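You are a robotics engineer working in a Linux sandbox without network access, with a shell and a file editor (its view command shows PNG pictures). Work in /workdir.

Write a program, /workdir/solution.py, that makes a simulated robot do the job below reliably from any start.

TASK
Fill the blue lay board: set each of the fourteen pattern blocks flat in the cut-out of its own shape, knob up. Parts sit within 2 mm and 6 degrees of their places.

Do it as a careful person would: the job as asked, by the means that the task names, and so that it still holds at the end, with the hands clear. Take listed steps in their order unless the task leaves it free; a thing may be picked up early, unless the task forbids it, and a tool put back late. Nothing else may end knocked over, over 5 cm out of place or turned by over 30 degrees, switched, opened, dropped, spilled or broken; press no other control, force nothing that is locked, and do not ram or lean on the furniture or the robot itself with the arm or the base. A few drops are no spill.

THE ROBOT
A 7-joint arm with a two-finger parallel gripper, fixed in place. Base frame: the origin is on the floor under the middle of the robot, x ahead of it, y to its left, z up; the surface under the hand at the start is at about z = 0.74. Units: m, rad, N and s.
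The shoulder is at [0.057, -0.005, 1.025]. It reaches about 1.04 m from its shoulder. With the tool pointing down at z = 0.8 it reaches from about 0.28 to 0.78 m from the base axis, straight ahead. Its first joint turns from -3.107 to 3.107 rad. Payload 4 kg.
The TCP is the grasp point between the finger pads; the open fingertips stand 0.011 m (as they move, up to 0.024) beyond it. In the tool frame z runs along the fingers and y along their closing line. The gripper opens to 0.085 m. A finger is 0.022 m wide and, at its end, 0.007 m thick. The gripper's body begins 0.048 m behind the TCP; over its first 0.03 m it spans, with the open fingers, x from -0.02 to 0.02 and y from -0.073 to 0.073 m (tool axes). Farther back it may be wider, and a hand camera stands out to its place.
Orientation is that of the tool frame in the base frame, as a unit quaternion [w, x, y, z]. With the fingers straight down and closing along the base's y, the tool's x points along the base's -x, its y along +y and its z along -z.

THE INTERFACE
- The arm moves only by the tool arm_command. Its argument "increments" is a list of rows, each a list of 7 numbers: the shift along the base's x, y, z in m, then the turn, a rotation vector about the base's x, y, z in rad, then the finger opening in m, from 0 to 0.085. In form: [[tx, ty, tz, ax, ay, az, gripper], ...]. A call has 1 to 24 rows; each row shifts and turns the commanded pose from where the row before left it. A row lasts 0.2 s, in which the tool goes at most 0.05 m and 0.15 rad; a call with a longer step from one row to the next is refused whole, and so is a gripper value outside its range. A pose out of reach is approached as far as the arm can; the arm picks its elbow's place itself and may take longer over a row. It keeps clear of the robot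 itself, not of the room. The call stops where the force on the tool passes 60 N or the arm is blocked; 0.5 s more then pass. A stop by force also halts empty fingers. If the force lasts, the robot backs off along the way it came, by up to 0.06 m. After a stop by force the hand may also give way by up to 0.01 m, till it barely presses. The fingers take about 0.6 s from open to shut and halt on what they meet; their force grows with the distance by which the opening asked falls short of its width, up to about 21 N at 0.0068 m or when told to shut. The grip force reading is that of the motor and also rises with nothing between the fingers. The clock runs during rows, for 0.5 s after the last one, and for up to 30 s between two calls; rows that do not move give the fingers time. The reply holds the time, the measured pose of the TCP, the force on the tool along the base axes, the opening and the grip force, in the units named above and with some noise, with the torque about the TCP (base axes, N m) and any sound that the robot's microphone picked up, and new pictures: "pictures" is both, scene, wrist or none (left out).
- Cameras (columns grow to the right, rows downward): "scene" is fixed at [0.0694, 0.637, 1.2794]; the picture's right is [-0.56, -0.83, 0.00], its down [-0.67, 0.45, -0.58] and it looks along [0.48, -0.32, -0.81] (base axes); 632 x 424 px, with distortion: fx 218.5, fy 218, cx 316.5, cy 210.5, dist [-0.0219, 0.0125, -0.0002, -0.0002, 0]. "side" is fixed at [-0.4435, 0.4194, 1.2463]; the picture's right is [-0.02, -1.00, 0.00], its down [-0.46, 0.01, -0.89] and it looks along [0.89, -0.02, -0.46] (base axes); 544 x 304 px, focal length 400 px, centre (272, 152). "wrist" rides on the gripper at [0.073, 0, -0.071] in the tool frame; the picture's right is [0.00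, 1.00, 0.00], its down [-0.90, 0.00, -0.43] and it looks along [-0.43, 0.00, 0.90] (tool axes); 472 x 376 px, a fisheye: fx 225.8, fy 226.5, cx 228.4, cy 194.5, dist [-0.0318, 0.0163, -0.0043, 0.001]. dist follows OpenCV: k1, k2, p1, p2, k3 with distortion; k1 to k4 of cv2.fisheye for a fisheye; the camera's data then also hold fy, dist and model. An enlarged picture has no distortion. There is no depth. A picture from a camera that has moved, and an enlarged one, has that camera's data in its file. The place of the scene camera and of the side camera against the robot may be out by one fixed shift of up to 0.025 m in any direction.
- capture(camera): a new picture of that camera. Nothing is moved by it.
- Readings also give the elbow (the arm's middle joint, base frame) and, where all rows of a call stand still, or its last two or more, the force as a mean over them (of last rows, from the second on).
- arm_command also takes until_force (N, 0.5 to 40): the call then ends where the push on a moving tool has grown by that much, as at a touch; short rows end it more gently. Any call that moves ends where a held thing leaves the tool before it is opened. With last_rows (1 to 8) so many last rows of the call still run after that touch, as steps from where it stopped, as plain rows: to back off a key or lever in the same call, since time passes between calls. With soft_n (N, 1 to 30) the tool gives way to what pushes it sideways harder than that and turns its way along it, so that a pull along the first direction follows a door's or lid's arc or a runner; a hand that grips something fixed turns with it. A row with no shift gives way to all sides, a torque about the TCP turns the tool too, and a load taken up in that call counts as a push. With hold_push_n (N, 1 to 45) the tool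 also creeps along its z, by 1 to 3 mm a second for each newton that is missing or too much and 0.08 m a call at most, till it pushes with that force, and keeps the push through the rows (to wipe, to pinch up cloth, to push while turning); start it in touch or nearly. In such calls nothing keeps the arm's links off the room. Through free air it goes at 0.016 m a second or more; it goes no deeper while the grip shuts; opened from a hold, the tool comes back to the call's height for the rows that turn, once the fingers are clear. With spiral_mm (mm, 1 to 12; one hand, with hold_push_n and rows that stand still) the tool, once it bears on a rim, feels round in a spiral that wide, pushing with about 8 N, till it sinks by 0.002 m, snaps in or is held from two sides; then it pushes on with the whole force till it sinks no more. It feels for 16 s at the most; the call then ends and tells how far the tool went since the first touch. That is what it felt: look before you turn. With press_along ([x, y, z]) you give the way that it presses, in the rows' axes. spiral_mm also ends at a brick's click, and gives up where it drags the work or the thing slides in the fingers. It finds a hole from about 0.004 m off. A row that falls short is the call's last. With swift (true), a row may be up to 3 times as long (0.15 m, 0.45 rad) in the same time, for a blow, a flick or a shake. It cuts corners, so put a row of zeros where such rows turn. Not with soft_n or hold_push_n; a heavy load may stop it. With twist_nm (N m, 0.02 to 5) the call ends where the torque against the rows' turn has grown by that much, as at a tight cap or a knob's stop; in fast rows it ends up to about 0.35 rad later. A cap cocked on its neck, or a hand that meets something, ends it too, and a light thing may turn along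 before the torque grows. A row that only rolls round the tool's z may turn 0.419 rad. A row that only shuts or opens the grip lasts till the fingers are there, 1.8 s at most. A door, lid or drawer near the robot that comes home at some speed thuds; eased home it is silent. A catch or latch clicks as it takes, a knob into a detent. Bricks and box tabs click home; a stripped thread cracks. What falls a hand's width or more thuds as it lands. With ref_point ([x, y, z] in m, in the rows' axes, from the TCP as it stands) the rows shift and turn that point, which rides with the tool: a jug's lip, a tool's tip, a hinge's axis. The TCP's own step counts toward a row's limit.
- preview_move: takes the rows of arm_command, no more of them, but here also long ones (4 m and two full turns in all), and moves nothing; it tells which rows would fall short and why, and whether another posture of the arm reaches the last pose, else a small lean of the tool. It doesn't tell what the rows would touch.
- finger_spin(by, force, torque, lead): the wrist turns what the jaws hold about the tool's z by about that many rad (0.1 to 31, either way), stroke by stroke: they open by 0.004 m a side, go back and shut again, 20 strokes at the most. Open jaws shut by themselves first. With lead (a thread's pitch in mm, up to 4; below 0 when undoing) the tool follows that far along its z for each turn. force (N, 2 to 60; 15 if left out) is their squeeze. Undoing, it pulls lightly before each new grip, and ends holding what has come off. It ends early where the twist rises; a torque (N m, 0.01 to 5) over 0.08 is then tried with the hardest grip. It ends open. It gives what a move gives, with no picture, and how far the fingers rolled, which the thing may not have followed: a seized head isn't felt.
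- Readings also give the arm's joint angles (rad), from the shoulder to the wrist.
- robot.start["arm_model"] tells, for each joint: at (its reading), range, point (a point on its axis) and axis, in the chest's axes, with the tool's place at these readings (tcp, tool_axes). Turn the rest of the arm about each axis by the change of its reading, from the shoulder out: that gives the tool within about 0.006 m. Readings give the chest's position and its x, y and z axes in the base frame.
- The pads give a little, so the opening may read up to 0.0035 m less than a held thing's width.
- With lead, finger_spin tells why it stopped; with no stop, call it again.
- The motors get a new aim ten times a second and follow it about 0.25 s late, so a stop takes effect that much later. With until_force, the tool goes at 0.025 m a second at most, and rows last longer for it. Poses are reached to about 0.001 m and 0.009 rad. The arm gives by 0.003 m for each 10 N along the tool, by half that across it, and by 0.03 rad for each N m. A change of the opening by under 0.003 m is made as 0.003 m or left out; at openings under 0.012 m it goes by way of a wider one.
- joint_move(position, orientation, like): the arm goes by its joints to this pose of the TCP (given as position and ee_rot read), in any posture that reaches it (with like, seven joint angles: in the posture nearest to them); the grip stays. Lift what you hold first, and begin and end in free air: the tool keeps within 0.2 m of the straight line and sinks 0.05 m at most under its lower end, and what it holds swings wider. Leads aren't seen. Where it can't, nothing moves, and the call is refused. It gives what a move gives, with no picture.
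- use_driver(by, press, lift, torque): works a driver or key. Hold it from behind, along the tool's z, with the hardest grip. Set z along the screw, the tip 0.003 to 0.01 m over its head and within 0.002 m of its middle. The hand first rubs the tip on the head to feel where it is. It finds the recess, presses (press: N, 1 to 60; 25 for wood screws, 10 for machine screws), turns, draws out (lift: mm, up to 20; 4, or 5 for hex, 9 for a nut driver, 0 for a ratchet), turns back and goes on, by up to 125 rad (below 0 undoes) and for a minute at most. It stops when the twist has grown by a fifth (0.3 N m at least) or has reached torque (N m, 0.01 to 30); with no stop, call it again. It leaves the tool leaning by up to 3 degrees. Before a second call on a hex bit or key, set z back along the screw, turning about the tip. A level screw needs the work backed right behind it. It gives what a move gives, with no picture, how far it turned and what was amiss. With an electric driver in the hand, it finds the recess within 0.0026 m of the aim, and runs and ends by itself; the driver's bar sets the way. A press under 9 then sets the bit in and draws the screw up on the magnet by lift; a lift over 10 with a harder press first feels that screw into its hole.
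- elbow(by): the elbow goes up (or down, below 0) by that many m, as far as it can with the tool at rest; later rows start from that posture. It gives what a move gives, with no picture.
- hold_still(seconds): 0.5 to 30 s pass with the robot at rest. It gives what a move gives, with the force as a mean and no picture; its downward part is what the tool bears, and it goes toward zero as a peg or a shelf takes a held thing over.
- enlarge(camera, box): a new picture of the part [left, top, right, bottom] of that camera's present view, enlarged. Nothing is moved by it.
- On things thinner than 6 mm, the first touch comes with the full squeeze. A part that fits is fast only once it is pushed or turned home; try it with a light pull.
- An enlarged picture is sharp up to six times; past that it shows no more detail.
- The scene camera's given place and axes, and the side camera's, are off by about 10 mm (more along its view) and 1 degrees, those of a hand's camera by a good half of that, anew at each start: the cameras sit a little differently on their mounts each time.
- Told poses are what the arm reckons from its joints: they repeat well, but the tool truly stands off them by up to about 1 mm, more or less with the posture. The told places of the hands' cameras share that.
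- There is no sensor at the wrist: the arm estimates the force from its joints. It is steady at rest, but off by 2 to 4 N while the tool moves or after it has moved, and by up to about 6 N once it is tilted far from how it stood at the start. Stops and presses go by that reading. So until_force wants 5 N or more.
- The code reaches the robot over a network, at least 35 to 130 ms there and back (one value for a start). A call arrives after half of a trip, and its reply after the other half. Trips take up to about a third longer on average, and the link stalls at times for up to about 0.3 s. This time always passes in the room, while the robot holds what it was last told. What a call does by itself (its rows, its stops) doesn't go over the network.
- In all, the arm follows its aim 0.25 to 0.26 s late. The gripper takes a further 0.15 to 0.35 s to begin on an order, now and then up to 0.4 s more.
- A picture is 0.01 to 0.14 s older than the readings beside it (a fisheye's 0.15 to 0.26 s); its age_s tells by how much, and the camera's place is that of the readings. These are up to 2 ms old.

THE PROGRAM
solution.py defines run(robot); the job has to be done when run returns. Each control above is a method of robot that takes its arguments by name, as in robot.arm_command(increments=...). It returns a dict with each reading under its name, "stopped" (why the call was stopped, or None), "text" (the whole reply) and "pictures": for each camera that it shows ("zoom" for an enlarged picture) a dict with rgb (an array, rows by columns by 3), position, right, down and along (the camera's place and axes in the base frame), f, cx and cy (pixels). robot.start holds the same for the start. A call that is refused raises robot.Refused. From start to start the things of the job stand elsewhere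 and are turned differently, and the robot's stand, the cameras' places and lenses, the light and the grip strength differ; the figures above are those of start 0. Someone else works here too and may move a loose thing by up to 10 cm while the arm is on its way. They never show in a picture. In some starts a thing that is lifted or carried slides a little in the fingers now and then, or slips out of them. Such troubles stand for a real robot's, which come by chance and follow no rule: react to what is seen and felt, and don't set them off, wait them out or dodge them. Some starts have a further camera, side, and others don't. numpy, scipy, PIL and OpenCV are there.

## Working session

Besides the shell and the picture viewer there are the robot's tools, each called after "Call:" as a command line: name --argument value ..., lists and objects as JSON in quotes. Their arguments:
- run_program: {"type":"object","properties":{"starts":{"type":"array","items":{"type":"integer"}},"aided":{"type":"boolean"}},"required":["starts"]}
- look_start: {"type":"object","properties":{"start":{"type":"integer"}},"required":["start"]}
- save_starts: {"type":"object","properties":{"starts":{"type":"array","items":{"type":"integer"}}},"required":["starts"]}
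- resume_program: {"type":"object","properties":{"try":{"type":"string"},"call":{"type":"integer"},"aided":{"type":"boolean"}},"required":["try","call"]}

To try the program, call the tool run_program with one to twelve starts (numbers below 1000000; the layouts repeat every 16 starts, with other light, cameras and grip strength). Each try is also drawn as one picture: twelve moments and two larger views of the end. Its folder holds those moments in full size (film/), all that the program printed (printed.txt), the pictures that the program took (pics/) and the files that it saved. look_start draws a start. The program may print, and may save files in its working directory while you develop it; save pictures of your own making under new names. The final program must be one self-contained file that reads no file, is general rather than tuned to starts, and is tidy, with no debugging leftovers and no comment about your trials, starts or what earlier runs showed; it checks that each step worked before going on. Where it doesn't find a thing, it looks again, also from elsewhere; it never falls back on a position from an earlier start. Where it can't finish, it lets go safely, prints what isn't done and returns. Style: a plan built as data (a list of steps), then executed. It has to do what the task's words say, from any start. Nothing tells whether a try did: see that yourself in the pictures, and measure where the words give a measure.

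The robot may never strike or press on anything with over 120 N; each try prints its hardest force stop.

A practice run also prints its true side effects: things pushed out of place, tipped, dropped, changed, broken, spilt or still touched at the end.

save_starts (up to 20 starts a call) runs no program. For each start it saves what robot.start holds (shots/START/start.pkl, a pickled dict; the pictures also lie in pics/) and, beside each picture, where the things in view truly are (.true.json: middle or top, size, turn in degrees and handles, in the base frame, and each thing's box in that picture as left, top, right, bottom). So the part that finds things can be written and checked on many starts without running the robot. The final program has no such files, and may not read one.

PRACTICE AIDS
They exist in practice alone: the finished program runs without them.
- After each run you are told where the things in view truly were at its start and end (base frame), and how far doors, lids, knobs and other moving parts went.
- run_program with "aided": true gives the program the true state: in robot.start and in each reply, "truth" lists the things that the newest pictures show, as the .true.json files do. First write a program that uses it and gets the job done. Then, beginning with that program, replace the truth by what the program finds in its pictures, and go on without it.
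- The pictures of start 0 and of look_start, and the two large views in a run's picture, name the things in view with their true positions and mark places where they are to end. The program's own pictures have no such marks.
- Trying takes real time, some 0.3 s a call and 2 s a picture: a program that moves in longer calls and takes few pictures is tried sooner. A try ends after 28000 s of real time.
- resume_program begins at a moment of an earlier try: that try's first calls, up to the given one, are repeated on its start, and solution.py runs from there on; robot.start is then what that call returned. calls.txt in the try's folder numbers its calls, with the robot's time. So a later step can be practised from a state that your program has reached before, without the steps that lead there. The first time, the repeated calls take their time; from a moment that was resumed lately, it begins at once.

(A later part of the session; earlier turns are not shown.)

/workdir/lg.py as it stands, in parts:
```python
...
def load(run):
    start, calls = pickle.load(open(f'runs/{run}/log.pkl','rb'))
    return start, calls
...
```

```bash
cd /workdir && sed -n 1060,1500p solution.py
```

```text
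        self.look_at(carry(self.moved, corners), SURVEY_Z + 0.03)
        seen = spot_board(arm.picture())
        if seen is None:
            return
        moved = seen @ np.linalg.inv(self.board)
        if np.abs(carry(moved, corners) - carry(self.moved, corners)).max() > 0.003:
            self.nearby = moved
            self.fit_board(arm.close_up(carry(moved, corners)), [], (0.005, 0.003, 0.001), 4 * BOARD_SLACK)
            board = self.nearby @ self.board
            self.moved = flat(board[:2, 3], BOARD_Z, heading(board)) @ np.linalg.inv(self.board)

    def survey(self):
        """Look over the whole bench for loose blocks, each time from other places."""
        arm = self.arm
        self.searches += 1
        arm.opening = OPEN
        side = np.sign(carry(np.linalg.inv(arm.bench), arm.pose[:3, 3])[0]) or 1
        seated = [(cutout, self.moved @ cutout.rest) for cutout in self.filled]
        whole, part = [], []
        for along in side * np.linspace(0.42, -0.42, 4 + min(self.searches, 4)):
            self.look_at(carry(arm.bench, rectangle((0.1, 0.2)) + (along, 0)), SURVEY_Z)
            rim = Outline(rectangle((0.18, BENCH_HALF[1])) + (along, 0), 0.04).points
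            view = arm.close_up(carry(raised(arm.bench, LYING_Z - BOARD_Z), rim))
            more_whole, more_part = find_loose(view, arm.bench, self.moved @ self.board, seated)
            whole, part = whole + more_whole, part + more_part
        self.litter = spread_out(by_cost(part), 0.065, kept=spread_out(by_cost(whole), 0.04))
        facing = heading(arm.bench) + np.pi / 2
        self.spots = sorted(spread_out(self.litter + self.hints, 0.03), key=lambda spot: (
            not self.on_board(spot, 0.01), not arm.allows(tool_pose((*spot, LYING_Z + FINGERTIP), facing))))
        self.hints = []

    def identify(self, spot):
        """Find shape, pose and knob of the block at a spot."""
        arm, self.block = self.arm, None
        self.spots = [other for other in self.spots if other is not spot]
        far = arm.reach_excess(tool_pose((*spot, LOOK_Z), 0)) > 0.03
        arm.opening = OPEN if far else APPROACH_OPENING
        level = BOARD_Z + THICKNESS if self.on_board(spot) else LYING_Z
        points = at_height(spot + ring(0.075), level)
        self.look_at(points, LOOK_Z)
        view = arm.close_up(points)
        for cutout in self.filled:
            seam = np.round(view.project(carry(self.moved @ cutout.rest, cutout.seam))).astype(np.int32)
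            cv2.polylines(view.covered, [seam], True, 1, 7)
        block = self.loose_block(view, [flat(spot, level)], ANYHOW if self.on_board(spot, 0.02) else LYING)
        if block is None or block.score < 0.85:
            block = self.loose_block(view, askew_planes(spot) + [flat(spot, level)], ANYHOW)
        if block is None or block.score < 0.7:
            root = find_toppled(view, spot, level + TOPPLED_HEIGHT / 2)
            self.toppled = None if root is None else root[:2, 3]
            raise Trouble("no block where one was expected" if root is None else "a block lies on its side")
        knob = find_knob(view, block)
        if knob is None:
            raise Trouble("a block shows no knob")
        self.block, block.cutout.knob, self.searches = block, knob, 0

    def loose_block(self, view, planes, slack):
        """The best match of a wanted shape that is not a block in its cut-out."""
        for block in match_block(view, planes, self.wanted, slack):
            if all(np.linalg.norm((self.moved @ cutout.rest - block.pose)[:3, 3]) > 0.005 for cutout in self.filled):
                return block
        return None

    def fit_board(self, view, blocks, reaches=(0.003, 0.001, 0.0005), slack=BOARD_SLACK):
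        """Bring `nearby` up to date from empty rims and from the blocks that are in."""
        edges = [block.edge for block in blocks]
        over_blocks = view.mask(edges + [edge - (0, 0, THICKNESS) for edge in edges])
        over_rims = over_blocks | view.mask(carry(self.nearby @ cutout.rest, cutout.edge) for cutout in self.filled)
        curves = []
        for cutout in self.cutouts:
            if cutout.rest is None:
                points, normals = at_height(cutout.rim, BOARD_Z), cutout.rim_normals
                hidden, finder = over_rims, find_rim
            else:
                points, normals = carry(cutout.rest, cutout.seam[::2]), cutout.seam_normals[::2] @ cutout.rest[:2, :2].T
                hidden, finder = over_blocks, find_seam
            free = view.sees(carry(self.nearby, points), hidden)
            if free.sum() >= 8:
                curves.append((points[free], normals[free], finder))
        if sum(len(points) for points, _, _ in curves) < 40:
            return
        origin = frame(np.vstack([points for points, _, _ in curves]).mean(axis=0))
        curves = [(points - origin[:3, 3], normals, finder) for points, normals, finder in curves]
        pose, seen = fit_curves(view, self.nearby @ origin, curves, slack, reaches)
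        if seen.sum() > max(30, 0.35 * len(seen)):
            self.nearby = pose @ np.linalg.inv(origin)
        elif len(seen) > 120:
            raise Trouble("the board is not where it was")

    # ----- taking a block

    def awkwardness(self, pose):
        """A cost for open fingers that come near the board or a knob, and for a wrist near its stop."""
        knobs = [carry(self.moved @ cutout.rest, (*cutout.knob, KNOB_HEIGHT)) for cutout in self.filled]
        knobs = carry(np.linalg.inv(pose), np.reshape(knobs, (-1, 3)))
        on_knob = np.all(np.c_[np.abs(knobs[:, :2]), knobs[:, 2]] < (0.019, 0.036, FINGERTIP + 0.003), axis=1).any()
        tips = carry(pose, finger_slices(APPROACH_OPENING + 0.008)[:, 0].reshape(-1, 3))
        on_board = any(tip[2] < BOARD_Z + 0.001 and self.on_board(tip, 0.002) for tip in tips)
        balked = sum(np.linalg.norm(pose[:3, 3] - other[:3, 3]) < 0.01 and abs(pose[:3, 1] @ other[:3, 1]) > 0.85
                     for other in self.balked)
        return 5 * on_knob + 5 * on_board + 2 * balked + 3 * max(abs(self.arm.roll_at(pose)) - 2.2, 0)

    def ways_to_seat(self):
        """Grasps along the knob, best first, each with the poses that lead to the cut-out."""
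        arm, block = self.arm, self.block
        options = []
        for yaw in YAWS:
            grasp = grasp_pose(block, yaw, 0.0)
            hold = np.linalg.inv(grasp) @ block.pose
            goal = self.moved @ block.cutout.seat @ np.linalg.inv(hold)
            if arm.allows(grasp) and arm.allows(goal):
                rolling = abs(arm.roll_at(grasp) - arm.roll) + abs(arm.roll_at(goal) - arm.roll_at(grasp))
                in_view = np.mean(carry(hold, block.cutout.seam)[:, 0] > FINGER_HALF_WIDTH)
                cost = self.awkwardness(grasp) + self.awkwardness(goal) + 0.1 * rolling - 2.5 * np.sqrt(in_view)
                options.append((cost, [backed_off(block, grasp, 0.05), grasp, raised(goal, 0.04), goal]))
        return by_cost(options)

    def free_places(self, here, radius):
        """The three best places on the bench, free and in easy reach, for a thing that is now `here`."""
        arm, options = self.arm, []
        others = [place for place in self.litter if np.linalg.norm(place - here) > 0.03]
        for along in np.arange(-0.48, 0.49, 0.03):
            for across in np.arange(-0.12, 0.07, 0.03):
                place = carry(arm.bench, (along, across))[:2]
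                if 0.40 < np.linalg.norm(place - arm.shoulder[:2]) < 0.62 and not self.on_board(place, radius + 0.02):
                    gap = min((np.linalg.norm(place - other) for other in others), default=1) - radius
                    options.append((30 * max(0.075 - gap, 0) + np.linalg.norm(place - here), place))
        return by_cost(options)[:3]

    def free_poses(self):
        """Poses for the block at such places, best first."""
        here, yaw = self.block.pose[:2, 3], heading(self.block.pose)
        return [flat(place, LYING_Z, yaw + self.arm.swing(here, place) + more)
                for place in self.free_places(here, self.block.cutout.radius) for more in (0, 0.8, -0.8, 1.6, -1.6)]

    def ways_to_fetch(self):
        """Grasps with a leaning hand, best first, each with the poses that lead to a free place."""
        arm, block = self.arm, self.block
        options, rests = [], self.free_poses()
        for lean in LEANS:
            for yaw in YAWS:
                grasp = grasp_pose(block, yaw, lean)
                if arm.allows(grasp) and arm.allows(backed_off(block, grasp, 0.05)):
                    cost = abs(lean) + 0.2 * self.awkwardness(grasp) + 3 * max(arm.excess(grasp), -0.03)
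                    options.append((cost, grasp))
        for grasp in by_cost(options):
            goals = [rest @ np.linalg.inv(block.pose) @ grasp for rest in rests]
            for goal in islice(filter(arm.allows, goals), 1):
                yield [backed_off(block, grasp, 0.05), grasp, raised(goal, 0.05), goal]

    def bring_near(self):
        """Choose the grasp; a block in an awkward place is first moved to a free one."""
        way = self.arm.first_reachable(self.ways_to_seat())
        if way is None:
            way = self.arm.first_reachable(self.ways_to_fetch())
            if way is None:
                raise Trouble("a block is out of reach")
            self.grasp = way[1]
            self.pick()
            self.set_down(way[3] @ self.hold)
            self.identify(self.block.pose[:2, 3])
            way = self.arm.first_reachable(self.ways_to_seat())
        if way is None:
            raise Trouble("a block is out of reach")
        self.grasp = way[1]

    def pick(self):
        """Look once more from close by, then take the block by its knob and lift it."""
        arm, block, cutout = self.arm, self.block, self.block.cutout
        arm.opening = APPROACH_OPENING
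        arm.travel(arm.aloft(backed_off(block, self.grasp, 0.05)))
        view = arm.close_up(carry(block.pose, ring(cutout.radius + 0.012)))
        grasp = self.grasp
        if view.sees(block.edge).mean() > 0.4:
            seen = fit_block(view, cutout, block.pose, LYING if block.pose[2, 3] < LYING_Z + 0.002 else IN_HAND)
            if seen.score < 0.7:
                raise Trouble("a block was moved")
            grasp = frame(carry(seen.pose, cutout.knob) - carry(block.pose, cutout.knob)) @ grasp
            block.pose = seen.pose
        if arm.shift(backed_off(block, grasp, 0.022), until_force=12) or arm.shift(grasp, 0.005, until_force=10):
            self.balked.append(grasp)
            raise Trouble("the fingers met something on their way down")
        self.close_on_knob(block.pose[:2, 3])
        self.note_hold(block.pose)
        arm.rise()

    def close_on_knob(self, place):
        self.arm.grip(0.0)
        if not 0.009 < self.arm.width < 0.016:
            raise Trouble("the fingers did not close on a knob")
        self.litter = [other for other in self.litter if np.linalg.norm(other - place) > 0.03]

    def note_hold(self, pose):
        self.hold = np.linalg.inv(self.arm.pose) @ pose
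        self.arm.load = carry(self.hold, at_height(self.block.cutout.edge[::8], -THICKNESS))

    def pose_for(self, goal):
        """The tool pose that brings the held block to a goal."""
        return goal @ np.linalg.inv(self.hold)

    def set_down(self, goal):
        """Carry the block to a pose on the bench and leave it there."""
        arm = self.arm
        arm.travel(arm.aloft(self.pose_for(goal)))
        arm.shift(self.pose_for(raised(goal, -0.001)), 0.005, until_force=TOUCH)
        self.block.pose = arm.pose @ self.hold
        self.let_go()
        self.litter.append(self.block.pose[:2, 3])

    def let_go(self):
        arm = self.arm
        self.hold, arm.load = None, np.zeros((0, 3))
        for _ in range(3):
            arm.grip(max(RELEASE_OPENING, arm.width + 0.008) if arm.width < 0.07 else OPEN)
            if arm.width > arm.opening - 0.004:
                break
        arm.rise()

    def ways_to_right(self, root):
        """Series of poses that take a toppled block's knob leaning back and set it down leaning forward."""
        arm = self.arm
        goals = [touching_pose((*place, BENCH_Z), 0, yaw, np.radians(50))
                 for place in self.free_places(root[:2, 3], 0.05) for yaw in YAWS]
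        goals = by_cost((abs(arm.roll_at(goal)) + 20 * max(arm.excess(goal), -0.08), goal)
                        for goal in goals if arm.allows(raised(goal, 0.005)))
        for lean in np.radians([-15, 0]):
            point = carry(root, (0.003 + FINGER_HALF_WIDTH / np.cos(lean), 0))
            grasp = touching_pose(point, TOPPLED_HEIGHT, heading(root) + np.pi, lean)
            above = grasp @ frame((0, 0, -0.055))
            if arm.allows(raised(grasp, 0.005)) and arm.allows(above):
                yield from ([above, grasp, raised(goal, 0.07), goal] for goal in goals[:30:3])

    def set_upright(self):
        """Take a block that lies on its side to the bench, and tip it back onto its base there."""
        arm, place, self.toppled = self.arm, self.toppled, None
        level = TOPPLED_HEIGHT + (BOARD_Z - RECESS if self.on_board(place) else BENCH_Z)
        points = at_height(place + ring(0.05), level)
        arm.opening = RELEASE_OPENING
        self.look_at(points, LOOK_Z)
        root = find_toppled(arm.close_up(points), place, level)
        way = None if root is None else arm.first_reachable(self.ways_to_right(root))
        if way is None:
            raise Trouble("a block on its side cannot be taken")
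        above, grasp, over, goal = way
        arm.travel(above)
        if arm.shift(grasp @ frame((0, 0, -0.012)), 0.005, until_force=TOUCH):
            raise Trouble("the fingers met something on their way down")
        arm.shift(grasp @ frame((0, 0, 0.002)), 0.002, until_force=TOUCH)
        self.close_on_knob(place)
        arm.load = at_height(rectangle((0.025, 0.05)), FINGERTIP + 0.008)
        arm.rise()
        arm.travel(arm.aloft(over))
        arm.shift(goal, 0.004, until_force=TOUCH)
        self.let_go()
        self.litter.append(goal[:2, 3])

    # ----- seating it

    def bring_over(self):
        self.nearby = self.moved
        self.arm.travel(self.arm.aloft(self.pose_for(self.moved @ self.block.cutout.seat)))

    def measure(self):
        """The held block's pose and that of its seat, from one picture."""
        arm, cutout = self.arm, self.block.cutout
        guess = arm.pose @ self.hold
        view = arm.close_up(np.vstack([carry(guess, 1.2 * cutout.edge), carry(self.nearby @ cutout.seat, ring(0.055))]))
        block = fit_block(view, cutout, guess, IN_HAND)
        if block.score < 0.85:  # it may have slid in the fingers
            planes = [arm.pose @ frame((0, 0, sink), turn((0, pitch, 0))) @ self.hold
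                      for sink in (-0.004, 0, 0.004, 0.008) for pitch in np.arange(-3, 4) * 0.13]
            others = match_block(view, planes, [cutout], ANYHOW, np.arange(-9, 10) * np.pi / 36, 0.02)
            block = max([block] + [other for other in others if self.fits_hand(other)], key=lambda block: block.score)
        if block.score < 0.6:
            raise Trouble("a block is no longer in the hand as it was")
        self.note_hold(block.pose)
        self.fit_board(view, [block])
        seat = self.nearby @ cutout.seat
        return block.pose, seat

    def fits_hand(self, block):
        """Whether a block's knob would be between the fingers."""
        middle = carry(np.linalg.inv(self.arm.pose) @ block.pose, (*block.cutout.knob, KNOB_HEIGHT / 2))
        return np.all(np.abs(middle - (0, 0, 0.02)) < (0.015, 0.004, 0.015))

    def insert(self):
        """Line the block up just over its cut-out and lower it in; again if it catches on the rim."""
        arm, cutout = self.arm, self.block.cutout
        pose, seat = self.measure()
        for tolerance in np.linspace(0.0012, 0.0022, 6):
            for _ in range(4):
                goal = self.pose_for(raised(seat, RECESS + HOVER))
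                if arm.wall_excess(goal) > 0 or arm.shift(goal, 0.005, until_force=12):
                    raise Trouble("something is in the way over a cut-out")
                pose, seat = self.measure()
                if cutout.misfit(pose, seat) < PLAY:
                    break
            arm.shift(self.pose_for(raised(seat, -0.001)), 0.002, until_force=TOUCH)
            pose, seat = self.measure()
            if cutout.proud(pose, seat) < tolerance:
                return
            arm.shift(raised(arm.pose, RECESS + HOVER), 0.005)
        raise Trouble("a block does not go into its cut-out")

    def judge(self, view, cutout):
        """Whether a picture shows a block lying flat in its cut-out; notes just where."""
        cutout.rest = None
        block = fit_block(view, cutout, self.nearby @ cutout.seat, IN_HAND * (1, 1, 2, 3, 3, 1))
        self.fit_board(view, [block])
        seat = self.nearby @ cutout.seat
        if block.score > 0.7 and cutout.misfit(block.pose, seat) < 0.002 and cutout.proud(block.pose, seat) < 0.002:
            rest = np.linalg.inv(self.nearby) @ fit_block(view, cutout, seat, FLUSH, (0.0015, 0.0005)).pose
            cutout.rest = flat(rest[:2, 3], SEATED_Z, heading(rest))
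        return cutout.rest is not None

    def check(self):
        """See that the block stayed in when the fingers left it."""
        cutout = self.block.cutout
        self.inspected = False
        view = self.arm.close_up(carry(self.nearby @ cutout.seat, ring(max(cutout.radius + 0.015, 0.06))))
        if not self.judge(view, cutout):
            self.block.pose = self.nearby @ cutout.seat
            raise Trouble("a block does not lie flat in its cut-out")
        self.block = None

    def inspect(self):
        """Look at every block on the board once more."""
        self.searches += 1
        self.arm.opening = APPROACH_OPENING
        for numbers, points in self.tiles:
            self.nearby = self.moved
            self.look_at(carry(self.moved, points), LOOK_Z + 0.01)
            view = self.arm.close_up(carry(self.moved, points))
            for cutout in (self.cutouts[number] for number in numbers):
                if cutout.rest is not None and not self.judge(view, cutout):
                    cutout.failures += 1
                    self.hints.append((self.moved @ cutout.seat)[:2, 3])
        self.inspected = True

    # ----- when a step fails

    def put_aside(self):
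        """Put a block that is still held on a free part of the bench."""
        arm = self.arm
        if self.holding and self.block is not None:
            arm.rise()
            goals = [self.pose_for(rest) for rest in self.free_poses()]
            way = arm.first_reachable([arm.aloft(goal), goal] for goal in goals if arm.allows(goal))
            if way is None:
                raise Trouble("there is no way to a free place")
            self.set_down(way[1] @ self.hold)

    def put_down(self):
        """Lower a block that is still held onto whatever is under it."""
        arm = self.arm
        if self.holding:
            height = carry(arm.pose, arm.load)[:, 2].min() - BENCH_Z
            arm.shift(raised(arm.pose, -height), 0.005, until_force=TOUCH)

    def start_over(self):
        """Get the hand empty and aloft; the bench is then searched afresh."""
        arm, block, self.block = self.arm, self.block, None
        if block is not None:
            block.cutout.failures += 1
            self.hints.append((block.pose if self.hold is None else arm.pose @ self.hold)[:2, 3])
            self.spots = []
        if arm.opening < RELEASE_OPENING:
            self.let_go()
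        arm.rise()

    def park(self):
        arm = self.arm
        arm.rise()
        arm.opening = OPEN
        pose = arm.within_bounds(raised(arm.pose, max(SURVEY_Z + 0.03 - arm.pose[2, 3], 0)))
        arm.travel(pose)


# ---------------------------------------------------------------- the plan

MAX_PLANS = 120
MAX_SEARCHES = 4        # in a row that turn up nothing


@dataclass
class Step:
    action: Callable
    arguments: tuple = ()


def make_plan(job):
    """The steps that are left, as far as they can be told from what is known now."""
    may_search = job.searches < MAX_SEARCHES
    if not job.cutouts:
        return [Step(job.find_board), Step(job.read_board), Step(job.survey)] if may_search else []
    if job.toppled is not None:
        return [Step(job.set_upright)]
    if job.wanted and job.spots:
        return [step for spot in job.spots[:len(job.wanted)] for step in (
            Step(job.identify, (spot,)),
            Step(job.bring_near),
            Step(job.pick),
            Step(job.bring_over),
            Step(job.insert),
            Step(job.let_go),
            Step(job.check))]
    if job.wanted and may_search:
        return [Step(job.follow_board), Step(job.survey)]
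    if not job.inspected and job.searches < MAX_SEARCHES + 2:
        return [Step(job.follow_board), Step(job.inspect)]
    return []


def execute(robot, plan):
    """Run the steps until one fails; returns whether all of them worked."""
    for step in plan:
        try:
            step.action(*step.arguments)
        except (Trouble, robot.Refused, ValueError, IndexError, cv2.error) as trouble:
            print(f"{step.action.__name__}: {trouble}")
            return False
    return True


def run(robot):
    job = Job(robot)
    for _ in range(MAX_PLANS):
        plan = make_plan(job)
        if not plan:
            break
        if not execute(robot, plan):
            for remedy in (job.put_aside, job.put_down, job.start_over):
                execute(robot, [Step(remedy)])
    execute(robot, [Step(job.park)])
    if not job.cutouts:
        print("Not done: the board could not be read, and no block was moved.")
    elif job.missing:
        places = [np.round((job.moved @ cutout.seat)[:2, 3], 3).tolist() for cutout in job.missing]
        print(f"Not done: no block lies flat in the cut-outs at {places}.")
    else:
        print(f"All {BLOCK_COUNT} blocks lie in their cut-outs.")
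```

```bash
cd /workdir && cat dbg.py; cat build.sh; cat final.py; sed -n 80,210p runs/017_start2003/calls.txt | awk '{print $4}' | uniq -c; cat runs/017_start2003/printed.txt; ls runs/017_start2003 runs/017_start2000
```

```text
# ---- development logging (not part of the final program)
import pickle as _pickle, traceback as _tb, time as _time
np.set_printoptions(precision=2, suppress=True, linewidth=200)
_run = run
_out = None
_calls = []
def trace(*words):
    print("%3d" % len(_calls), *[np.round(w, 4).tolist() if isinstance(w, np.ndarray) and np.abs(w).max() < 1.0 and words[0] in ("identify", "fetch", "bench") else w for w in words], file=_out, flush=True)
class _Spy:
    def __init__(self, robot):
        self._r = robot; self.start = robot.start; self.Refused = robot.Refused
    def __getattr__(self, name):
        def call(**kw):
            try:
                r = getattr(self._r, name)(**kw)
            except self._r.Refused as e:
                _calls.append((name, kw, "refused " + str(e))); trace("REFUSED", name, str(e)[:200]); raise
            _calls.append((name, kw, {k: v for k, v in r.items() if k != "pictures"} | {"pictures": {c: dict(p, rgb=cv2.imencode(".png", p["rgb"])[1]) for c, p in r.get("pictures", {}).items()}}))
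            if r.get("stopped") and "until_force" not in kw: trace("STOPPED", r["stopped"])
            extra = [k for k in r if "sound" in k or "heard" in k]
            if extra: trace("SOUND", {k: r[k] for k in extra})
            return r
        return call
def run(robot):
    global _out
    _out = open("out.txt", "w"); t0 = _time.time()
    try:
        _run(_Spy(robot))
    except Exception:
        _tb.print_exc(file=_out); _tb.print_exc()
    finally:
        _pickle.dump((robot.start, _calls), open("log.pkl", "wb")); trace("real s", round(_time.time() - t0), "cpu", round(_time.process_time())); _out.close()
#!/bin/bash
cd /workdir; cat src/[a-z]_*.py > sol.py; cp sol.py solution.py; [ -n "$1" ] && cat $1 >> solution.py; python3 -m pyflakes solution.py 2>/dev/null; python3 -c "import ast;ast.parse(open('solution.py').read())"
import glob,re,ast
s=''.join(open(f).read() for f in sorted(glob.glob('src/[a-z]_*.py')))
s=s.replace('def trace(*words):\n    pass\n\n\n','')
s=s.replace('        rel = np.linalg.inv(seat) @ block.pose\n','').replace('stopped = arm.shift(self.pose_for(raised(seat','arm.shift(self.pose_for(raised(seat')
s=''.join(l for l in s.splitlines(True) if not l.strip().startswith('trace('))
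s=re.sub(r'\n{4,}','\n\n\n',s).rstrip('\n')+'\n'
s=re.sub(r'([^\n])\n\n(# -{20,})',r'\1\n\n\n\2',s)
ast.parse(s); assert not re.search(r'\btrace\(|\btruth\b',s)
open('final_solution.py','w').write(s)
print(len(s.splitlines()),'lines; long:',[(i+1,len(l)) for i,l in enumerate(s.splitlines()) if len(l)>120])
     24 preview_move
      1 arm_command
      1 capture
     33 preview_move
      1 arm_command
      1 capture
     33 preview_move
      1 arm_command
      1 capture
      2 preview_move
      1 arm_command
      1 enlarge
      2 preview_move
      1 arm_command
      1 enlarge
      2 preview_move
      1 arm_command
      1 enlarge
      2 preview_move
      1 arm_command
      1 enlarge
      2 preview_move
      1 arm_command
      1 enlarge
      2 preview_move
      1 arm_command
      1 enlarge
      1 preview_move
      1 arm_command
survey: a place is out of the camera's reach
survey: a place is out of the camera's reach
survey: a place is out of the camera's reach
survey: a place is out of the camera's reach
Not done: no block lies flat in the cut-outs at [[0.383, -0.056], [0.438, 0.006], [0.429, 0.072], [0.418, -0.069], [0.419, -0.146], [0.463, -0.069], [0.463, -0.134], [0.467, -0.184], [0.517, -0.167], [0.536, 0.083], [0.539, -0.036], [0.536, 0.018], [0.539, -0.099], [0.565, -0.167]].
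runs/017_start2000:
calls.txt
film
film.png
pics
printed.txt
solution.py

runs/017_start2003:
calls.txt
film
film.png
pics
printed.txt
solution.py
```

Call:
save_starts --starts '[2003,2004]'

```text
shots/2003: start.pkl, pics/000_scene.true.json, pics/000_wrist.true.json, pics/000_side.true.json
shots/2004: start.pkl, pics/000_scene.true.json, pics/000_wrist.true.json, pics/000_side.true.json
```

```bash
cd /workdir && ./build.sh dbg.py
```

```text
(no output)
```

Call:
run_program --starts '[2004,2003]' --aided true

```text
start 2004: the program ran to its end; ended at 5 s after 27 calls; force stops 0; side effects: none; picture: runs/019_start2004/film.png
truly, at the start (base frame, m): skirt block middle [0.716, 0.247, 0.753], turned 99.0 degrees; skirt block middle [0.182, 0.497, 0.753], turned 42.0 degrees; bodice block middle [0.595, 0.183, 0.753], turned 6.0 degrees; bodice block middle [0.193, 0.664, 0.753], turned 95.0 degrees; bodice block middle [0.158, 0.784, 0.753], turned 84.0 degrees; bodice block middle [0.586, 0.057, 0.753], turned -143.0 degrees; sleeve block middle [0.028, 0.565, 0.753], turned 54.0 degrees; sleeve block middle [0.692, 0.079, 0.753], turned 99.0 degrees; yoke block middle [0.079, 0.474, 0.753], turned 104.0 degrees; collar block middle [0.34, 0.218, 0.753], turned 51.0 degrees; facing block middle [0.294, 0.566, 0.753], turned -16.0 degrees; pocket block middle [0.807, 0.093, 0.753], turned 5.0 degrees; cuff block middle [0.652, -0.045, 0.753], turned -76.0 degrees; cuff block middle [0.075, 0.652, 0.753], turned 127.0 degrees
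truly, at the end (base frame, m): skirt block middle [0.716, 0.247, 0.753], turned 99.0 degrees; skirt block middle [0.182, 0.497, 0.753], turned 42.0 degrees; bodice block middle [0.595, 0.183, 0.753], turned 6.0 degrees; bodice block middle [0.193, 0.664, 0.753], turned 95.0 degrees; bodice block middle [0.158, 0.784, 0.753], turned 84.0 degrees; bodice block middle [0.586, 0.057, 0.753], turned -143.0 degrees; sleeve block middle [0.028, 0.565, 0.753], turned 54.0 degrees; sleeve block middle [0.692, 0.079, 0.753], turned 99.0 degrees; yoke block middle [0.079, 0.474, 0.753], turned 104.0 degrees; collar block middle [0.34, 0.218, 0.753], turned 51.0 degrees; facing block middle [0.294, 0.566, 0.753], turned -16.0 degrees; pocket block middle [0.807, 0.093, 0.753], turned 5.0 degrees; cuff block middle [0.652, -0.045, 0.753], turned -76.0 degrees; cuff block middle [0.075, 0.652, 0.753], turned 127.0 degrees
read_board: the board could not be read
read_board: the board could not be read
read_board: the board could not be read
read_board: the board could not be read
Not done: the board could not be read, and no block was moved.

start 2003: the program ran to its end; ended at 52 s after 201 calls; force stops 0; side effects: none; picture: runs/019_start2003/film.png
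truly, at the start (base frame, m): skirt block middle [0.621, -0.288, 0.753], turned 131.0 degrees; skirt block middle [0.347, 0.218, 0.753], turned 70.0 degrees; bodice block middle [0.5, -0.57, 0.753], turned 21.0 degrees; bodice block middle [0.611, 0.353, 0.753], turned -114.0 degrees; bodice block middle [0.661, -0.054, 0.753], turned -57.0 degrees; bodice block middle [0.46, -0.312, 0.753], turned 104.0 degrees; sleeve block middle [0.445, 0.326, 0.753], turned -158.0 degrees; sleeve block middle [0.424, -0.437, 0.753], turned 87.0 degrees; yoke block middle [0.452, 0.218, 0.753], turned -92.0 degrees; collar block middle [0.629, -0.415, 0.753], turned 148.0 degrees; facing block middle [0.555, 0.249, 0.753], turned -159.0 degrees; pocket block middle [0.537, -0.399, 0.753], turned 32.0 degrees; cuff block middle [0.311, -0.264, 0.753], turned -132.0 degrees; cuff block middle [0.326, 0.403, 0.753], turned -48.0 degrees; lay board middle [0.475, -0.048, 0.749], turned -90.0 degrees
truly, at the end (base frame, m): skirt block middle [0.621, -0.288, 0.753], turned 131.0 degrees; skirt block middle [0.347, 0.218, 0.753], turned 70.0 degrees; bodice block middle [0.5, -0.57, 0.753], turned 21.0 degrees; bodice block middle [0.611, 0.353, 0.753], turned -114.0 degrees; bodice block middle [0.661, -0.054, 0.753], turned -57.0 degrees; bodice block middle [0.46, -0.312, 0.753], turned 104.0 degrees; sleeve block middle [0.445, 0.326, 0.753], turned -158.0 degrees; sleeve block middle [0.424, -0.437, 0.753], turned 87.0 degrees; yoke block middle [0.452, 0.218, 0.753], turned -92.0 degrees; collar block middle [0.629, -0.415, 0.753], turned 148.0 degrees; facing block middle [0.555, 0.249, 0.753], turned -159.0 degrees; pocket block middle [0.537, -0.399, 0.753], turned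 32.0 degrees; cuff block middle [0.311, -0.264, 0.753], turned -132.0 degrees; cuff block middle [0.326, 0.403, 0.753], turned -48.0 degrees; lay board middle [0.475, -0.048, 0.749], turned -90.0 degrees
survey: a place is out of the camera's reach
survey: a place is out of the camera's reach
survey: a place is out of the camera's reach
survey: a place is out of the camera's reach
Not done: no block lies flat in the cut-outs at [[0.383, -0.056], [0.438, 0.006], [0.429, 0.071], [0.418, -0.069], [0.419, -0.146], [0.462, -0.069], [0.463, -0.134], [0.467, -0.184], [0.517, -0.167], [0.536, 0.083], [0.539, -0.036], [0.536, 0.018], [0.539, -0.099], [0.565, -0.167]].
```

```bash
cd /workdir && python3 - <<'E'
import pickle, numpy as np
np.set_printoptions(precision=3,suppress=True,linewidth=200)
st,calls=pickle.load(open('runs/019_start2004/log.pkl','rb'))
print({k:v for k,v in st.items() if k not in('pictures','truth','arm_model','text')})
print(open('runs/019_start2004/out.txt').read()[:1500])
for i,(n,kw,r) in enumerate(calls[:8]):
    print(i+1,n,np.array(kw['increments']).sum(0)[:6],len(kw['increments']), r if isinstance(r,str) else r.get('text'))
print()
st,calls=pickle.load(open('runs/019_start2003/log.pkl','rb'))
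print(open('runs/019_start2003/out.txt').read()[:1500])
for i,(n,kw,r) in enumerate(calls[:72]):
    if n=='arm_command': print(i+1,n,r['position'],r['joint angles'],r['elbow'])
    if n=='preview_move' and i>33 and i<44: print(i+1,n,np.array(kw['increments']).sum(0)[:6],len(kw['increments']), r if isinstance(r,str) else r.get('text'))
E
```

```text
{'stopped': None, 'clock': 0.0, 'position': [0.4596, -0.0151, 1.0641], 'ee_rot': [0.0, 0.0, 1.0, 0.0], 'wrist_force': [0.0, 0.0, 0.0], 'wrist_torque': [0.0, 0.0, 0.0], 'opening': 0.0853, 'grasp_force': 0.1, 'joint angles': [2.178, -0.763, 1.398, 1.578, 0.754, 1.684, 2.403], 'elbow': [0.2318, -0.2291, 1.333], 'chest position': [-0.0001, 0.0001, 1.0247], 'chest axes': [[1.0, 0.0, 0.0], [0.0, 1.0, 0.0], [0.0, 0.0, 1.0]]}
  7 TROUBLE read_board Trouble('the board could not be read')
 13 TROUBLE read_board Trouble('the board could not be read')
 19 TROUBLE read_board Trouble('the board could not be read')
 25 TROUBLE read_board Trouble('the board could not be read')
 27 real s 7 cpu 1

1 preview_move [ 0.004  0.423 -0.115  0.     0.     0.785] 2 would fall short: row 2 (row 2: joint 1 at its end (1 is at the shoulder); short by 0.119 m and 0.209 rad; another posture of the arm reaches the last pose)
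2 preview_move [ 0.004  0.423 -0.115  0.     0.    -5.498] 7 would fall short: row 6, 7 (row 6: joint 1 at its end (1 is at the shoulder); short by 0.057 m and 0.716 rad; another posture of the arm reaches the last pose)
3 preview_move [-0.057  0.339 -0.075  0.     0.    -0.785] 2 would fall short: row 2 (row 2: joint 1 at its end (1 is at the shoulder); short by 0.024 m and 0.052 rad; another posture of the arm reaches the last pose)
4 preview_move [-0.007  0.343 -0.115  0.     0.    -2.356] 3 would fall short: row 3 (row 3: joint 1 at its end (1 is at the shoulder); short by 0.035 m and 0.227 rad; another posture of the arm reaches the last pose)
5 preview_move [-0.123  0.396 -0.085  0.     0.    -2.356] 3 would fall short: row 3 (row 3: joint 1 at its end (1 is at the shoulder); short by 0.084 m and 0.454 rad; another posture of the arm reaches the last pose)
6 preview_move [ 0.005  0.448 -0.075  0.     0.    -3.927] 5 would fall short: row 4, 5 (row 4: joint 1 at its end (1 is at the shoulder); short by 0.056 m and 0.454 rad; another posture of the arm reaches the last pose)
7 preview_move [ 0.005  0.448 -0.075  0.     0.     2.356] 3 would fall short: row 2, 3 (row 2: joint 1, 6, 7 at its end (1 is at the shoulder); short by 0.026 m and 0.14 rad; another posture of the arm reaches the last pose)
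8 preview_move [-0.008  0.433 -0.115  0.     0.     0.985] 2 would fall short: row 2 (row 2: joint 1 at its end (1 is at the shoulder); short by 0.128 m and 0.279 rad; another posture of the arm reaches the last pose)

  5 overview 14
 23 overview 14
 27 overview 14
 31 overview 14
 35 overview 14
 35 mount [6.1  1.24 2.34] [-1.5   2.98  5.01] 0.04044707475674172
 35 bench [0.475, -0.048] -1.5707963267948968 [0.472, -0.0555] -1.5707963267948968
 66 TROUBLE survey Trouble("a place is out of the camera's reach")
 70 follow [-0.  0.] 2.9802322387695312e-08
101 TROUBLE survey Trouble("a place is out of the camera's reach")
105 follow [-0.  0.] 2.9802322387695312e-08
136 TROUBLE survey Trouble("a place is out of the camera's reach")
140 follow [-0. -0.] 5.960464477539063e-08
171 TROUBLE survey Trouble("a place is out of the camera's reach")
175 follow [-0.  0.] 0.0015000104904174805
201 real s 69 cpu 4

3 arm_command [0.5034, -0.0556, 0.9486] [2.204, -0.967, 1.557, 1.681, 0.967, 1.518, 2.41] [0.272, -0.2689, 1.269]
22 arm_command [0.4027, -0.0721, 0.9896] [1.859, -0.506, 1.656, 1.895, 0.536, 1.253, 1.194] [0.1282, -0.1871, 1.396]
26 arm_command [0.4407, -0.1062, 0.9492] [2.169, -0.412, 2.258, 1.847, 0.367, 1.047, -0.058] [0.1661, -0.127, 1.4118]
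30 arm_command [0.3952, 0.0146, 0.9787] [2.279, -0.216, 2.14, 1.96, 0.206, 1.073, -0.23] [0.127, -0.0549, 1.4371]
34 arm_command [0.5216, -0.0388, 0.9882] [2.566, -0.476, 2.468, 1.541, 0.307, 1.23, -1.714] [0.2279, -0.0891, 1.3999]
36 preview_move [-0.051  0.448 -0.058 -0.002  0.001  0.259] 2 would fall short: row 2 (row 2: joint 1 at its end (1 is at the shoulder); short by 0.12 m and 0.07 rad; another posture of the arm reaches the last pose)
37 preview_move [-0.051  0.448 -0.058 -0.006 -0.003  6.542] 8 would fall short: row 6, 7, 8 (row 6: joint 1 at its end (1 is at the shoulder); short by 0.005 m and 0.052 rad; another posture of the arm reaches the last pose)
38 preview_move [-0.062  0.377 -0.058 -0.003 -0.001  2.877] 4 would fall short: row 4 (row 4: joint 1 at its end (1 is at the shoulder); short by 0.046 m and 0.332 rad; another posture of the arm reaches the last pose)
39 preview_move [-0.052  0.374 -0.058 -0.004 -0.001  3.139] 4 would fall short: row 4 (row 4: joint 1 at its end (1 is at the shoulder); short by 0.044 m and 0.349 rad; another posture of the arm reaches the last pose)
40 preview_move [-0.043  0.374 -0.058 -0.004 -0.001  3.401] 4 would fall short: row 4 (row 4: joint 1 at its end (1 is at the shoulder); short by 0.044 m and 0.367 rad; another posture of the arm reaches the last pose)
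41 preview_move [-0.041  0.448 -0.058 -0.001  0.001 -0.003] 2 would fall short: row 2 (row 2: joint 1 at its end (1 is at the shoulder); short by 0.121 m and 0.0 rad; another posture of the arm reaches the last pose)
42 preview_move [-0.041  0.448 -0.058 -0.006 -0.003  6.28 ] 7 would fall short: row 6, 7 (row 6: joint 1 at its end (1 is at the shoulder); short by 0.056 m and 0.75 rad; another posture of the arm reaches the last pose)
43 preview_move [-0.032  0.445 -0.058 -0.001  0.002 -0.265] 2 would fall short: row 2 (row 2: joint 1, 7 at its end (1 is at the shoulder); short by 0.12 m and 0.07 rad; another posture of the arm reaches the last pose)
44 preview_move [-0.032  0.445 -0.058 -0.006 -0.003  6.019] 7 would fall short: row 6, 7 (row 6: joint 1 at its end (1 is at the shoulder); short by 0.055 m and 0.733 rad; another posture of the arm reaches the last pose)
69 arm_command [0.4802, -0.0151, 0.9606] [2.548, -0.412, 2.44, 1.74, 0.293, 1.096, -1.77] [0.206, -0.079, 1.412]
```

```bash
cd /workdir && python3 - <<'E'
import pickle, numpy as np, glob, os
np.set_printoptions(precision=2,suppress=True,linewidth=200)
for d in sorted(glob.glob('shots/*'),key=lambda d:int(os.path.basename(d))):
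    st=pickle.load(open(d+'/start.pkl','rb'))
    print(os.path.basename(d), int(os.path.basename(d))%16, np.array(st['position']), np.array(st['joint angles']), np.array(st['elbow']))
am=st['arm_model']
for k,v in am.items(): print(k, np.array(v))
E
```

```text
0 0 [0.45 0.09 1.04] [-0.53  0.44 -1.12  1.57  0.4   1.39  2.51] [ 0.2  -0.1   1.41]
1 1 [0.46 0.01 1.08] [-0.82  0.69 -1.61  1.48  0.69  1.67  2.42] [ 0.23 -0.2   1.35]
2 2 [0.48 0.25 1.04] [ 0.27  0.48 -0.43  1.28  0.2   1.42  2.45] [0.25 0.05 1.4 ]
3 3 [0.43 0.15 1.07] [-0.36  0.41 -1.09  1.5   0.36  1.46  2.4 ] [ 0.21 -0.06  1.41]
4 4 [0.08 0.48 1.02] [ 1.52  0.43 -0.01  1.41  0.01  1.31  1.61] [0.07 0.17 1.41]
5 5 [ 0.47 -0.27  1.02] [-0.29  0.48  0.49  1.36 -0.22  1.36 -2.36] [ 0.25 -0.06  1.4 ]
6 6 [0.01 0.44 1.01] [ 1.67  0.34 -0.01  1.55  0.    1.25  1.46] [0.05 0.14 1.42]
7 7 [0.43 0.16 1.06] [-0.03  0.28 -0.59  1.54  0.16  1.37  2.57] [ 0.17 -0.01  1.43]
8 8 [0.5  0.02 1.07] [-0.59  0.52 -1.09  1.37  0.45  1.52  2.68] [ 0.22 -0.12  1.39]
9 9 [0.2  0.41 1.08] [ 1.24  0.3  -0.01  1.4   0.    1.44  1.9 ] [0.11 0.12 1.43]
10 10 [0.44 0.14 1.07] [-0.39  0.41 -1.11  1.49  0.37  1.46  2.42] [ 0.21 -0.07  1.41]
11 11 [ 0.38 -0.37  1.01] [-0.84  0.45  0.04  1.41 -0.02  1.29 -2.26] [ 0.18 -0.14  1.4 ]
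12 12 [0.49 0.23 0.99] [ 0.14  0.54 -0.58  1.41  0.3   1.28  2.4 ] [0.27 0.02 1.39]
13 13 [0.3  0.35 1.02] [ 0.96  0.3  -0.02  1.58  0.01  1.25  2.16] [0.14 0.1  1.43]
14 14 [ 0.55 -0.11  0.99] [ 0.21  0.55  0.71  1.42 -0.36  1.3  -2.61] [0.28 0.04 1.38]
15 15 [0.24 0.39 1.08] [ 1.06  0.29 -0.09  1.4   0.03  1.45  1.99] [0.12 0.1  1.43]
1000 8 [0.43 0.28 1.05] [ 0.53  0.39 -0.17  1.36  0.06  1.4   2.45] [0.2  0.07 1.41]
1001 9 [0.21 0.41 1.08] [ 1.2   0.3  -0.01  1.4   0.    1.44  1.93] [0.11 0.11 1.43]
1002 10 [0.54 0.09 1.02] [-0.36  0.61 -0.96  1.35  0.5   1.42  2.56] [ 0.28 -0.09  1.37]
1003 11 [ 0.42 -0.25  1.09] [-0.27  0.32  0.48  1.36 -0.15  1.5  -2.4 ] [ 0.19 -0.04  1.42]
1004 12 [0.47 0.28 1.03] [ 0.42  0.47 -0.29  1.3   0.14  1.39  2.44] [0.24 0.07 1.4 ]
1005 13 [0.29 0.43 1.01] [ 1.07  0.44 -0.01  1.41  0.01  1.29  2.06] [0.15 0.16 1.4 ]
1006 14 [0.45 0.13 1.08] [-0.37  0.41 -1.04  1.44  0.35  1.5   2.48] [ 0.21 -0.07  1.41]
1007 15 [0.47 0.27 1.02] [ 0.4   0.48 -0.28  1.33  0.13  1.35  2.47] [0.24 0.07 1.4 ]
1008 0 [0.14 0.44 0.99] [ 1.33  0.38 -0.09  1.57  0.04  1.19  1.72] [0.1  0.15 1.42]
1009 1 [0.51 0.17 0.99] [-0.08  0.56 -0.73  1.42  0.37  1.3   2.47] [ 0.28 -0.02  1.39]
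1010 2 [0.46 0.05 1.03] [-0.65  0.45 -1.12  1.61  0.41  1.35  2.62] [ 0.2  -0.11  1.41]
1011 3 [ 0.48 -0.26  1.  ] [-0.26  0.49  0.47  1.42 -0.23  1.29 -2.4 ] [ 0.25 -0.06  1.4 ]
1012 4 [0.31 0.36 1.07] [ 0.92  0.31 -0.04  1.42  0.01  1.41  2.18] [0.14 0.1  1.43]
1013 5 [ 0.31 -0.3   1.02] [-0.87  0.23  0.    1.68  0.    1.23 -2.27] [ 0.12 -0.08  1.43]
1014 6 [-0.02  0.46  1.01] [ 1.65  0.41 -0.14  1.46  0.06  1.27  1.34] [0.05 0.17 1.41]
1015 7 [ 0.51 -0.19  1.04] [-0.04  0.47  0.62  1.34 -0.27  1.41 -2.5 ] [ 0.26 -0.01  1.4 ]
1016 8 [0.45 0.1  1.09] [-0.48  0.38 -1.07  1.45  0.33  1.5   2.55] [ 0.19 -0.08  1.42]
1017 9 [0.42 0.16 1.  ] [-0.18  0.35 -0.78  1.7   0.26  1.21  2.47] [ 0.2  -0.03  1.42]
1018 10 [ 0.51 -0.04  0.99] [ 0.47  0.46  0.84  1.59 -0.36  1.25 -2.72] [0.23 0.08 1.4 ]
1019 11 [0.54 0.05 1.  ] [-0.43  0.62 -0.94  1.4   0.5   1.37  2.63] [ 0.27 -0.11  1.37]
1020 12 [0.45 0.08 1.07] [-0.58  0.42 -1.15  1.5   0.38  1.47  2.57] [ 0.19 -0.1   1.41]
1021 13 [0.41 0.15 1.01] [-0.27  0.3  -0.86  1.72  0.24  1.23  2.49] [ 0.17 -0.04  1.43]
1022 14 [0.3  0.35 1.05] [ 0.95  0.28 -0.02  1.52  0.01  1.34  2.16] [0.13 0.09 1.43]
1023 15 [0.54 0.07 1.  ] [-0.39  0.62 -0.95  1.39  0.51  1.38  2.58] [ 0.28 -0.1   1.37]
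1024 0 [0.1  0.41 0.98] [ 1.45  0.31 -0.04  1.7   0.02  1.13  1.65] [0.08 0.13 1.43]
1025 1 [ 0.46 -0.04  1.06] [ 2.12 -0.78  1.38  1.58  0.77  1.7   2.45] [ 0.22 -0.24  1.33]
1026 2 [0.42 0.2  1.02] [ 0.    0.33 -0.68  1.61  0.21  1.27  2.43] [ 0.19 -0.01  1.42]
1027 3 [0.37 0.31 1.  ] [ 0.68  0.36 -0.14  1.58  0.05  1.21  2.32] [0.18 0.09 1.42]
1028 4 [0.46 0.01 1.05] [-0.83  0.79 -1.69  1.56  0.79  1.66  2.32] [ 0.25 -0.23  1.32]
1029 5 [0.44 0.31 0.98] [ 0.56  0.5  -0.18  1.41  0.09  1.24  2.39] [0.23 0.1  1.4 ]
1030 6 [0.02 0.46 1.02] [ 1.66  0.38 -0.    1.45  0.    1.31  1.48] [0.05 0.16 1.41]
1031 7 [0.38 0.28 1.08] [ 0.62  0.28 -0.14  1.43  0.04  1.44  2.38] [0.15 0.06 1.43]
1032 8 [0.28 0.39 1.04] [ 1.05  0.35 -0.    1.45  0.    1.34  2.09] [0.14 0.12 1.42]
1033 9 [0.21 0.41 1.08] [ 1.2   0.3  -0.02  1.4   0.01  1.44  1.92] [0.11 0.11 1.43]
1034 10 [0.35 0.31 1.04] [ 0.71  0.29 -0.13  1.54  0.04  1.32  2.3 ] [0.16 0.07 1.43]
1035 11 [ 0.44 -0.12  1.04] [ 0.15  0.26  0.6   1.62 -0.15  1.32 -2.67] [0.17 0.01 1.43]
1036 12 [0.25 0.4  1.03] [ 1.11  0.35 -0.01  1.49  0.01  1.31  2.01] [0.13 0.13 1.42]
1037 13 [0.17 0.43 0.99] [ 1.29  0.36 -0.02  1.6   0.01  1.18  1.83] [0.11 0.14 1.42]
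1038 14 [ 0.54 -0.04  1.02] [ 0.38  0.5   0.75  1.41 -0.34  1.36 -2.77] [0.25 0.07 1.39]
1039 15 [0.45 0.09 1.09] [-0.57  0.45 -1.23  1.45  0.42  1.54  2.5 ] [ 0.2  -0.1   1.41]
1040 0 [0.29 0.36 1.01] [ 0.98  0.31 -0.01  1.59  0.    1.24  2.15] [0.14 0.1  1.43]
1041 1 [ 0.52 -0.14  1.01] [ 0.15  0.51  0.74  1.42 -0.34  1.35 -2.55] [0.27 0.03 1.39]
1042 2 [ 0.43 -0.17  1.08] [-0.02  0.23  0.53  1.5  -0.12  1.44 -2.59] [ 0.16 -0.01  1.43]
1043 3 [ 0.35 -0.3   1.03] [-0.8   0.27  0.02  1.58 -0.01  1.29 -2.32] [ 0.13 -0.08  1.43]
1044 4 [0.47 0.1  1.02] [-0.39  0.43 -0.91  1.58  0.35  1.3   2.57] [ 0.22 -0.07  1.41]
1045 5 [ 0.48 -0.2   1.04] [ 0.01  0.44  0.72  1.39 -0.29  1.41 -2.43] [ 0.24 -0.01  1.4 ]
1046 6 [0.37 0.27 1.02] [ 0.59  0.28 -0.17  1.61  0.05  1.25  2.37] [0.16 0.06 1.43]
1047 7 [ 0.45 -0.11  1.05] [ 0.09  0.24  0.47  1.58 -0.11  1.35 -2.74] [0.16 0.   1.43]
1048 8 [0.47 0.27 1.02] [ 0.4   0.48 -0.27  1.35  0.13  1.33  2.47] [0.24 0.07 1.4 ]
1049 9 [0.09 0.5  0.99] [ 1.52  0.51  0.02  1.36 -0.01  1.26  1.64] [0.08 0.21 1.39]
1050 10 [ 0.41 -0.24  1.  ] [-0.32  0.33  0.41  1.62 -0.14  1.22 -2.39] [ 0.19 -0.05  1.42]
1051 11 [ 0.52 -0.15  1.04] [ 0.12  0.49  0.72  1.34 -0.32  1.43 -2.55] [0.26 0.02 1.4 ]
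1052 12 [0.39 0.24 0.99] [ 0.29  0.33 -0.45  1.71  0.15  1.14  2.36] [0.19 0.03 1.42]
1053 13 [0.01 0.46 1.03] [ 1.67  0.38 -0.01  1.43  0.    1.33  1.46] [0.05 0.16 1.41]
1054 14 [0.45 0.09 1.03] [-0.54  0.44 -1.11  1.6   0.41  1.35  2.52] [ 0.21 -0.1   1.41]
1055 15 [0.44 0.21 1.02] [ 0.11  0.38 -0.57  1.53  0.21  1.29  2.44] [0.21 0.01 1.42]
1056 0 [0.47 0.27 1.02] [ 0.42  0.48 -0.28  1.33  0.13  1.34  2.44] [0.24 0.07 1.4 ]
1057 1 [ 0.43 -0.17  1.07] [-0.02  0.24  0.55  1.52 -0.12  1.42 -2.57] [ 0.16 -0.01  1.43]
1058 2 [0.48 0.05 1.07] [-0.56  0.46 -1.05  1.43  0.4   1.48  2.66] [ 0.21 -0.1   1.4 ]
1059 3 [ 0.54 -0.12  0.99] [ 0.19  0.55  0.73  1.4  -0.37  1.33 -2.58] [0.28 0.04 1.38]
2003 3 [ 0.46 -0.05  1.05] [ 2.1  -0.8   1.38  1.6   0.79  1.68  2.46] [ 0.22 -0.25  1.32]
2004 4 [ 0.46 -0.02  1.06] [ 2.18 -0.76  1.4   1.58  0.75  1.68  2.4 ] [ 0.23 -0.23  1.33]
at [ 2.18 -0.76  1.4   1.58  0.75  1.68  2.4 ]
range [[-3.05  3.05]
 [-2.2   2.2 ]
 [-3.05  3.05]
 [ 0.03  2.53]
 [-3.05  3.05]
 [-2.04  2.04]
 [-3.05  3.05]]
point [[ 0.06  0.   -0.13]
 [ 0.06  0.    0.  ]
 [ 0.15 -0.11  0.15]
 [ 0.23 -0.23  0.31]
 [ 0.38 -0.09  0.34]
 [ 0.46 -0.02  0.35]
 [ 0.46 -0.02  0.18]]
axis [[ 0.    0.    1.  ]
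 [-0.82 -0.57  0.  ]
 [-0.39  0.57 -0.72]
 [-0.55  0.49  0.68]
 [-0.73 -0.67 -0.11]
 [-0.67  0.74  0.  ]
 [-0.   -0.    1.  ]]
slides [False False False False False False False]
tcp [ 0.46 -0.02  0.04]
tool_axes [[-1.  0. -0.]
 [ 0.  1.  0.]
 [ 0.  0. -1.]]
```

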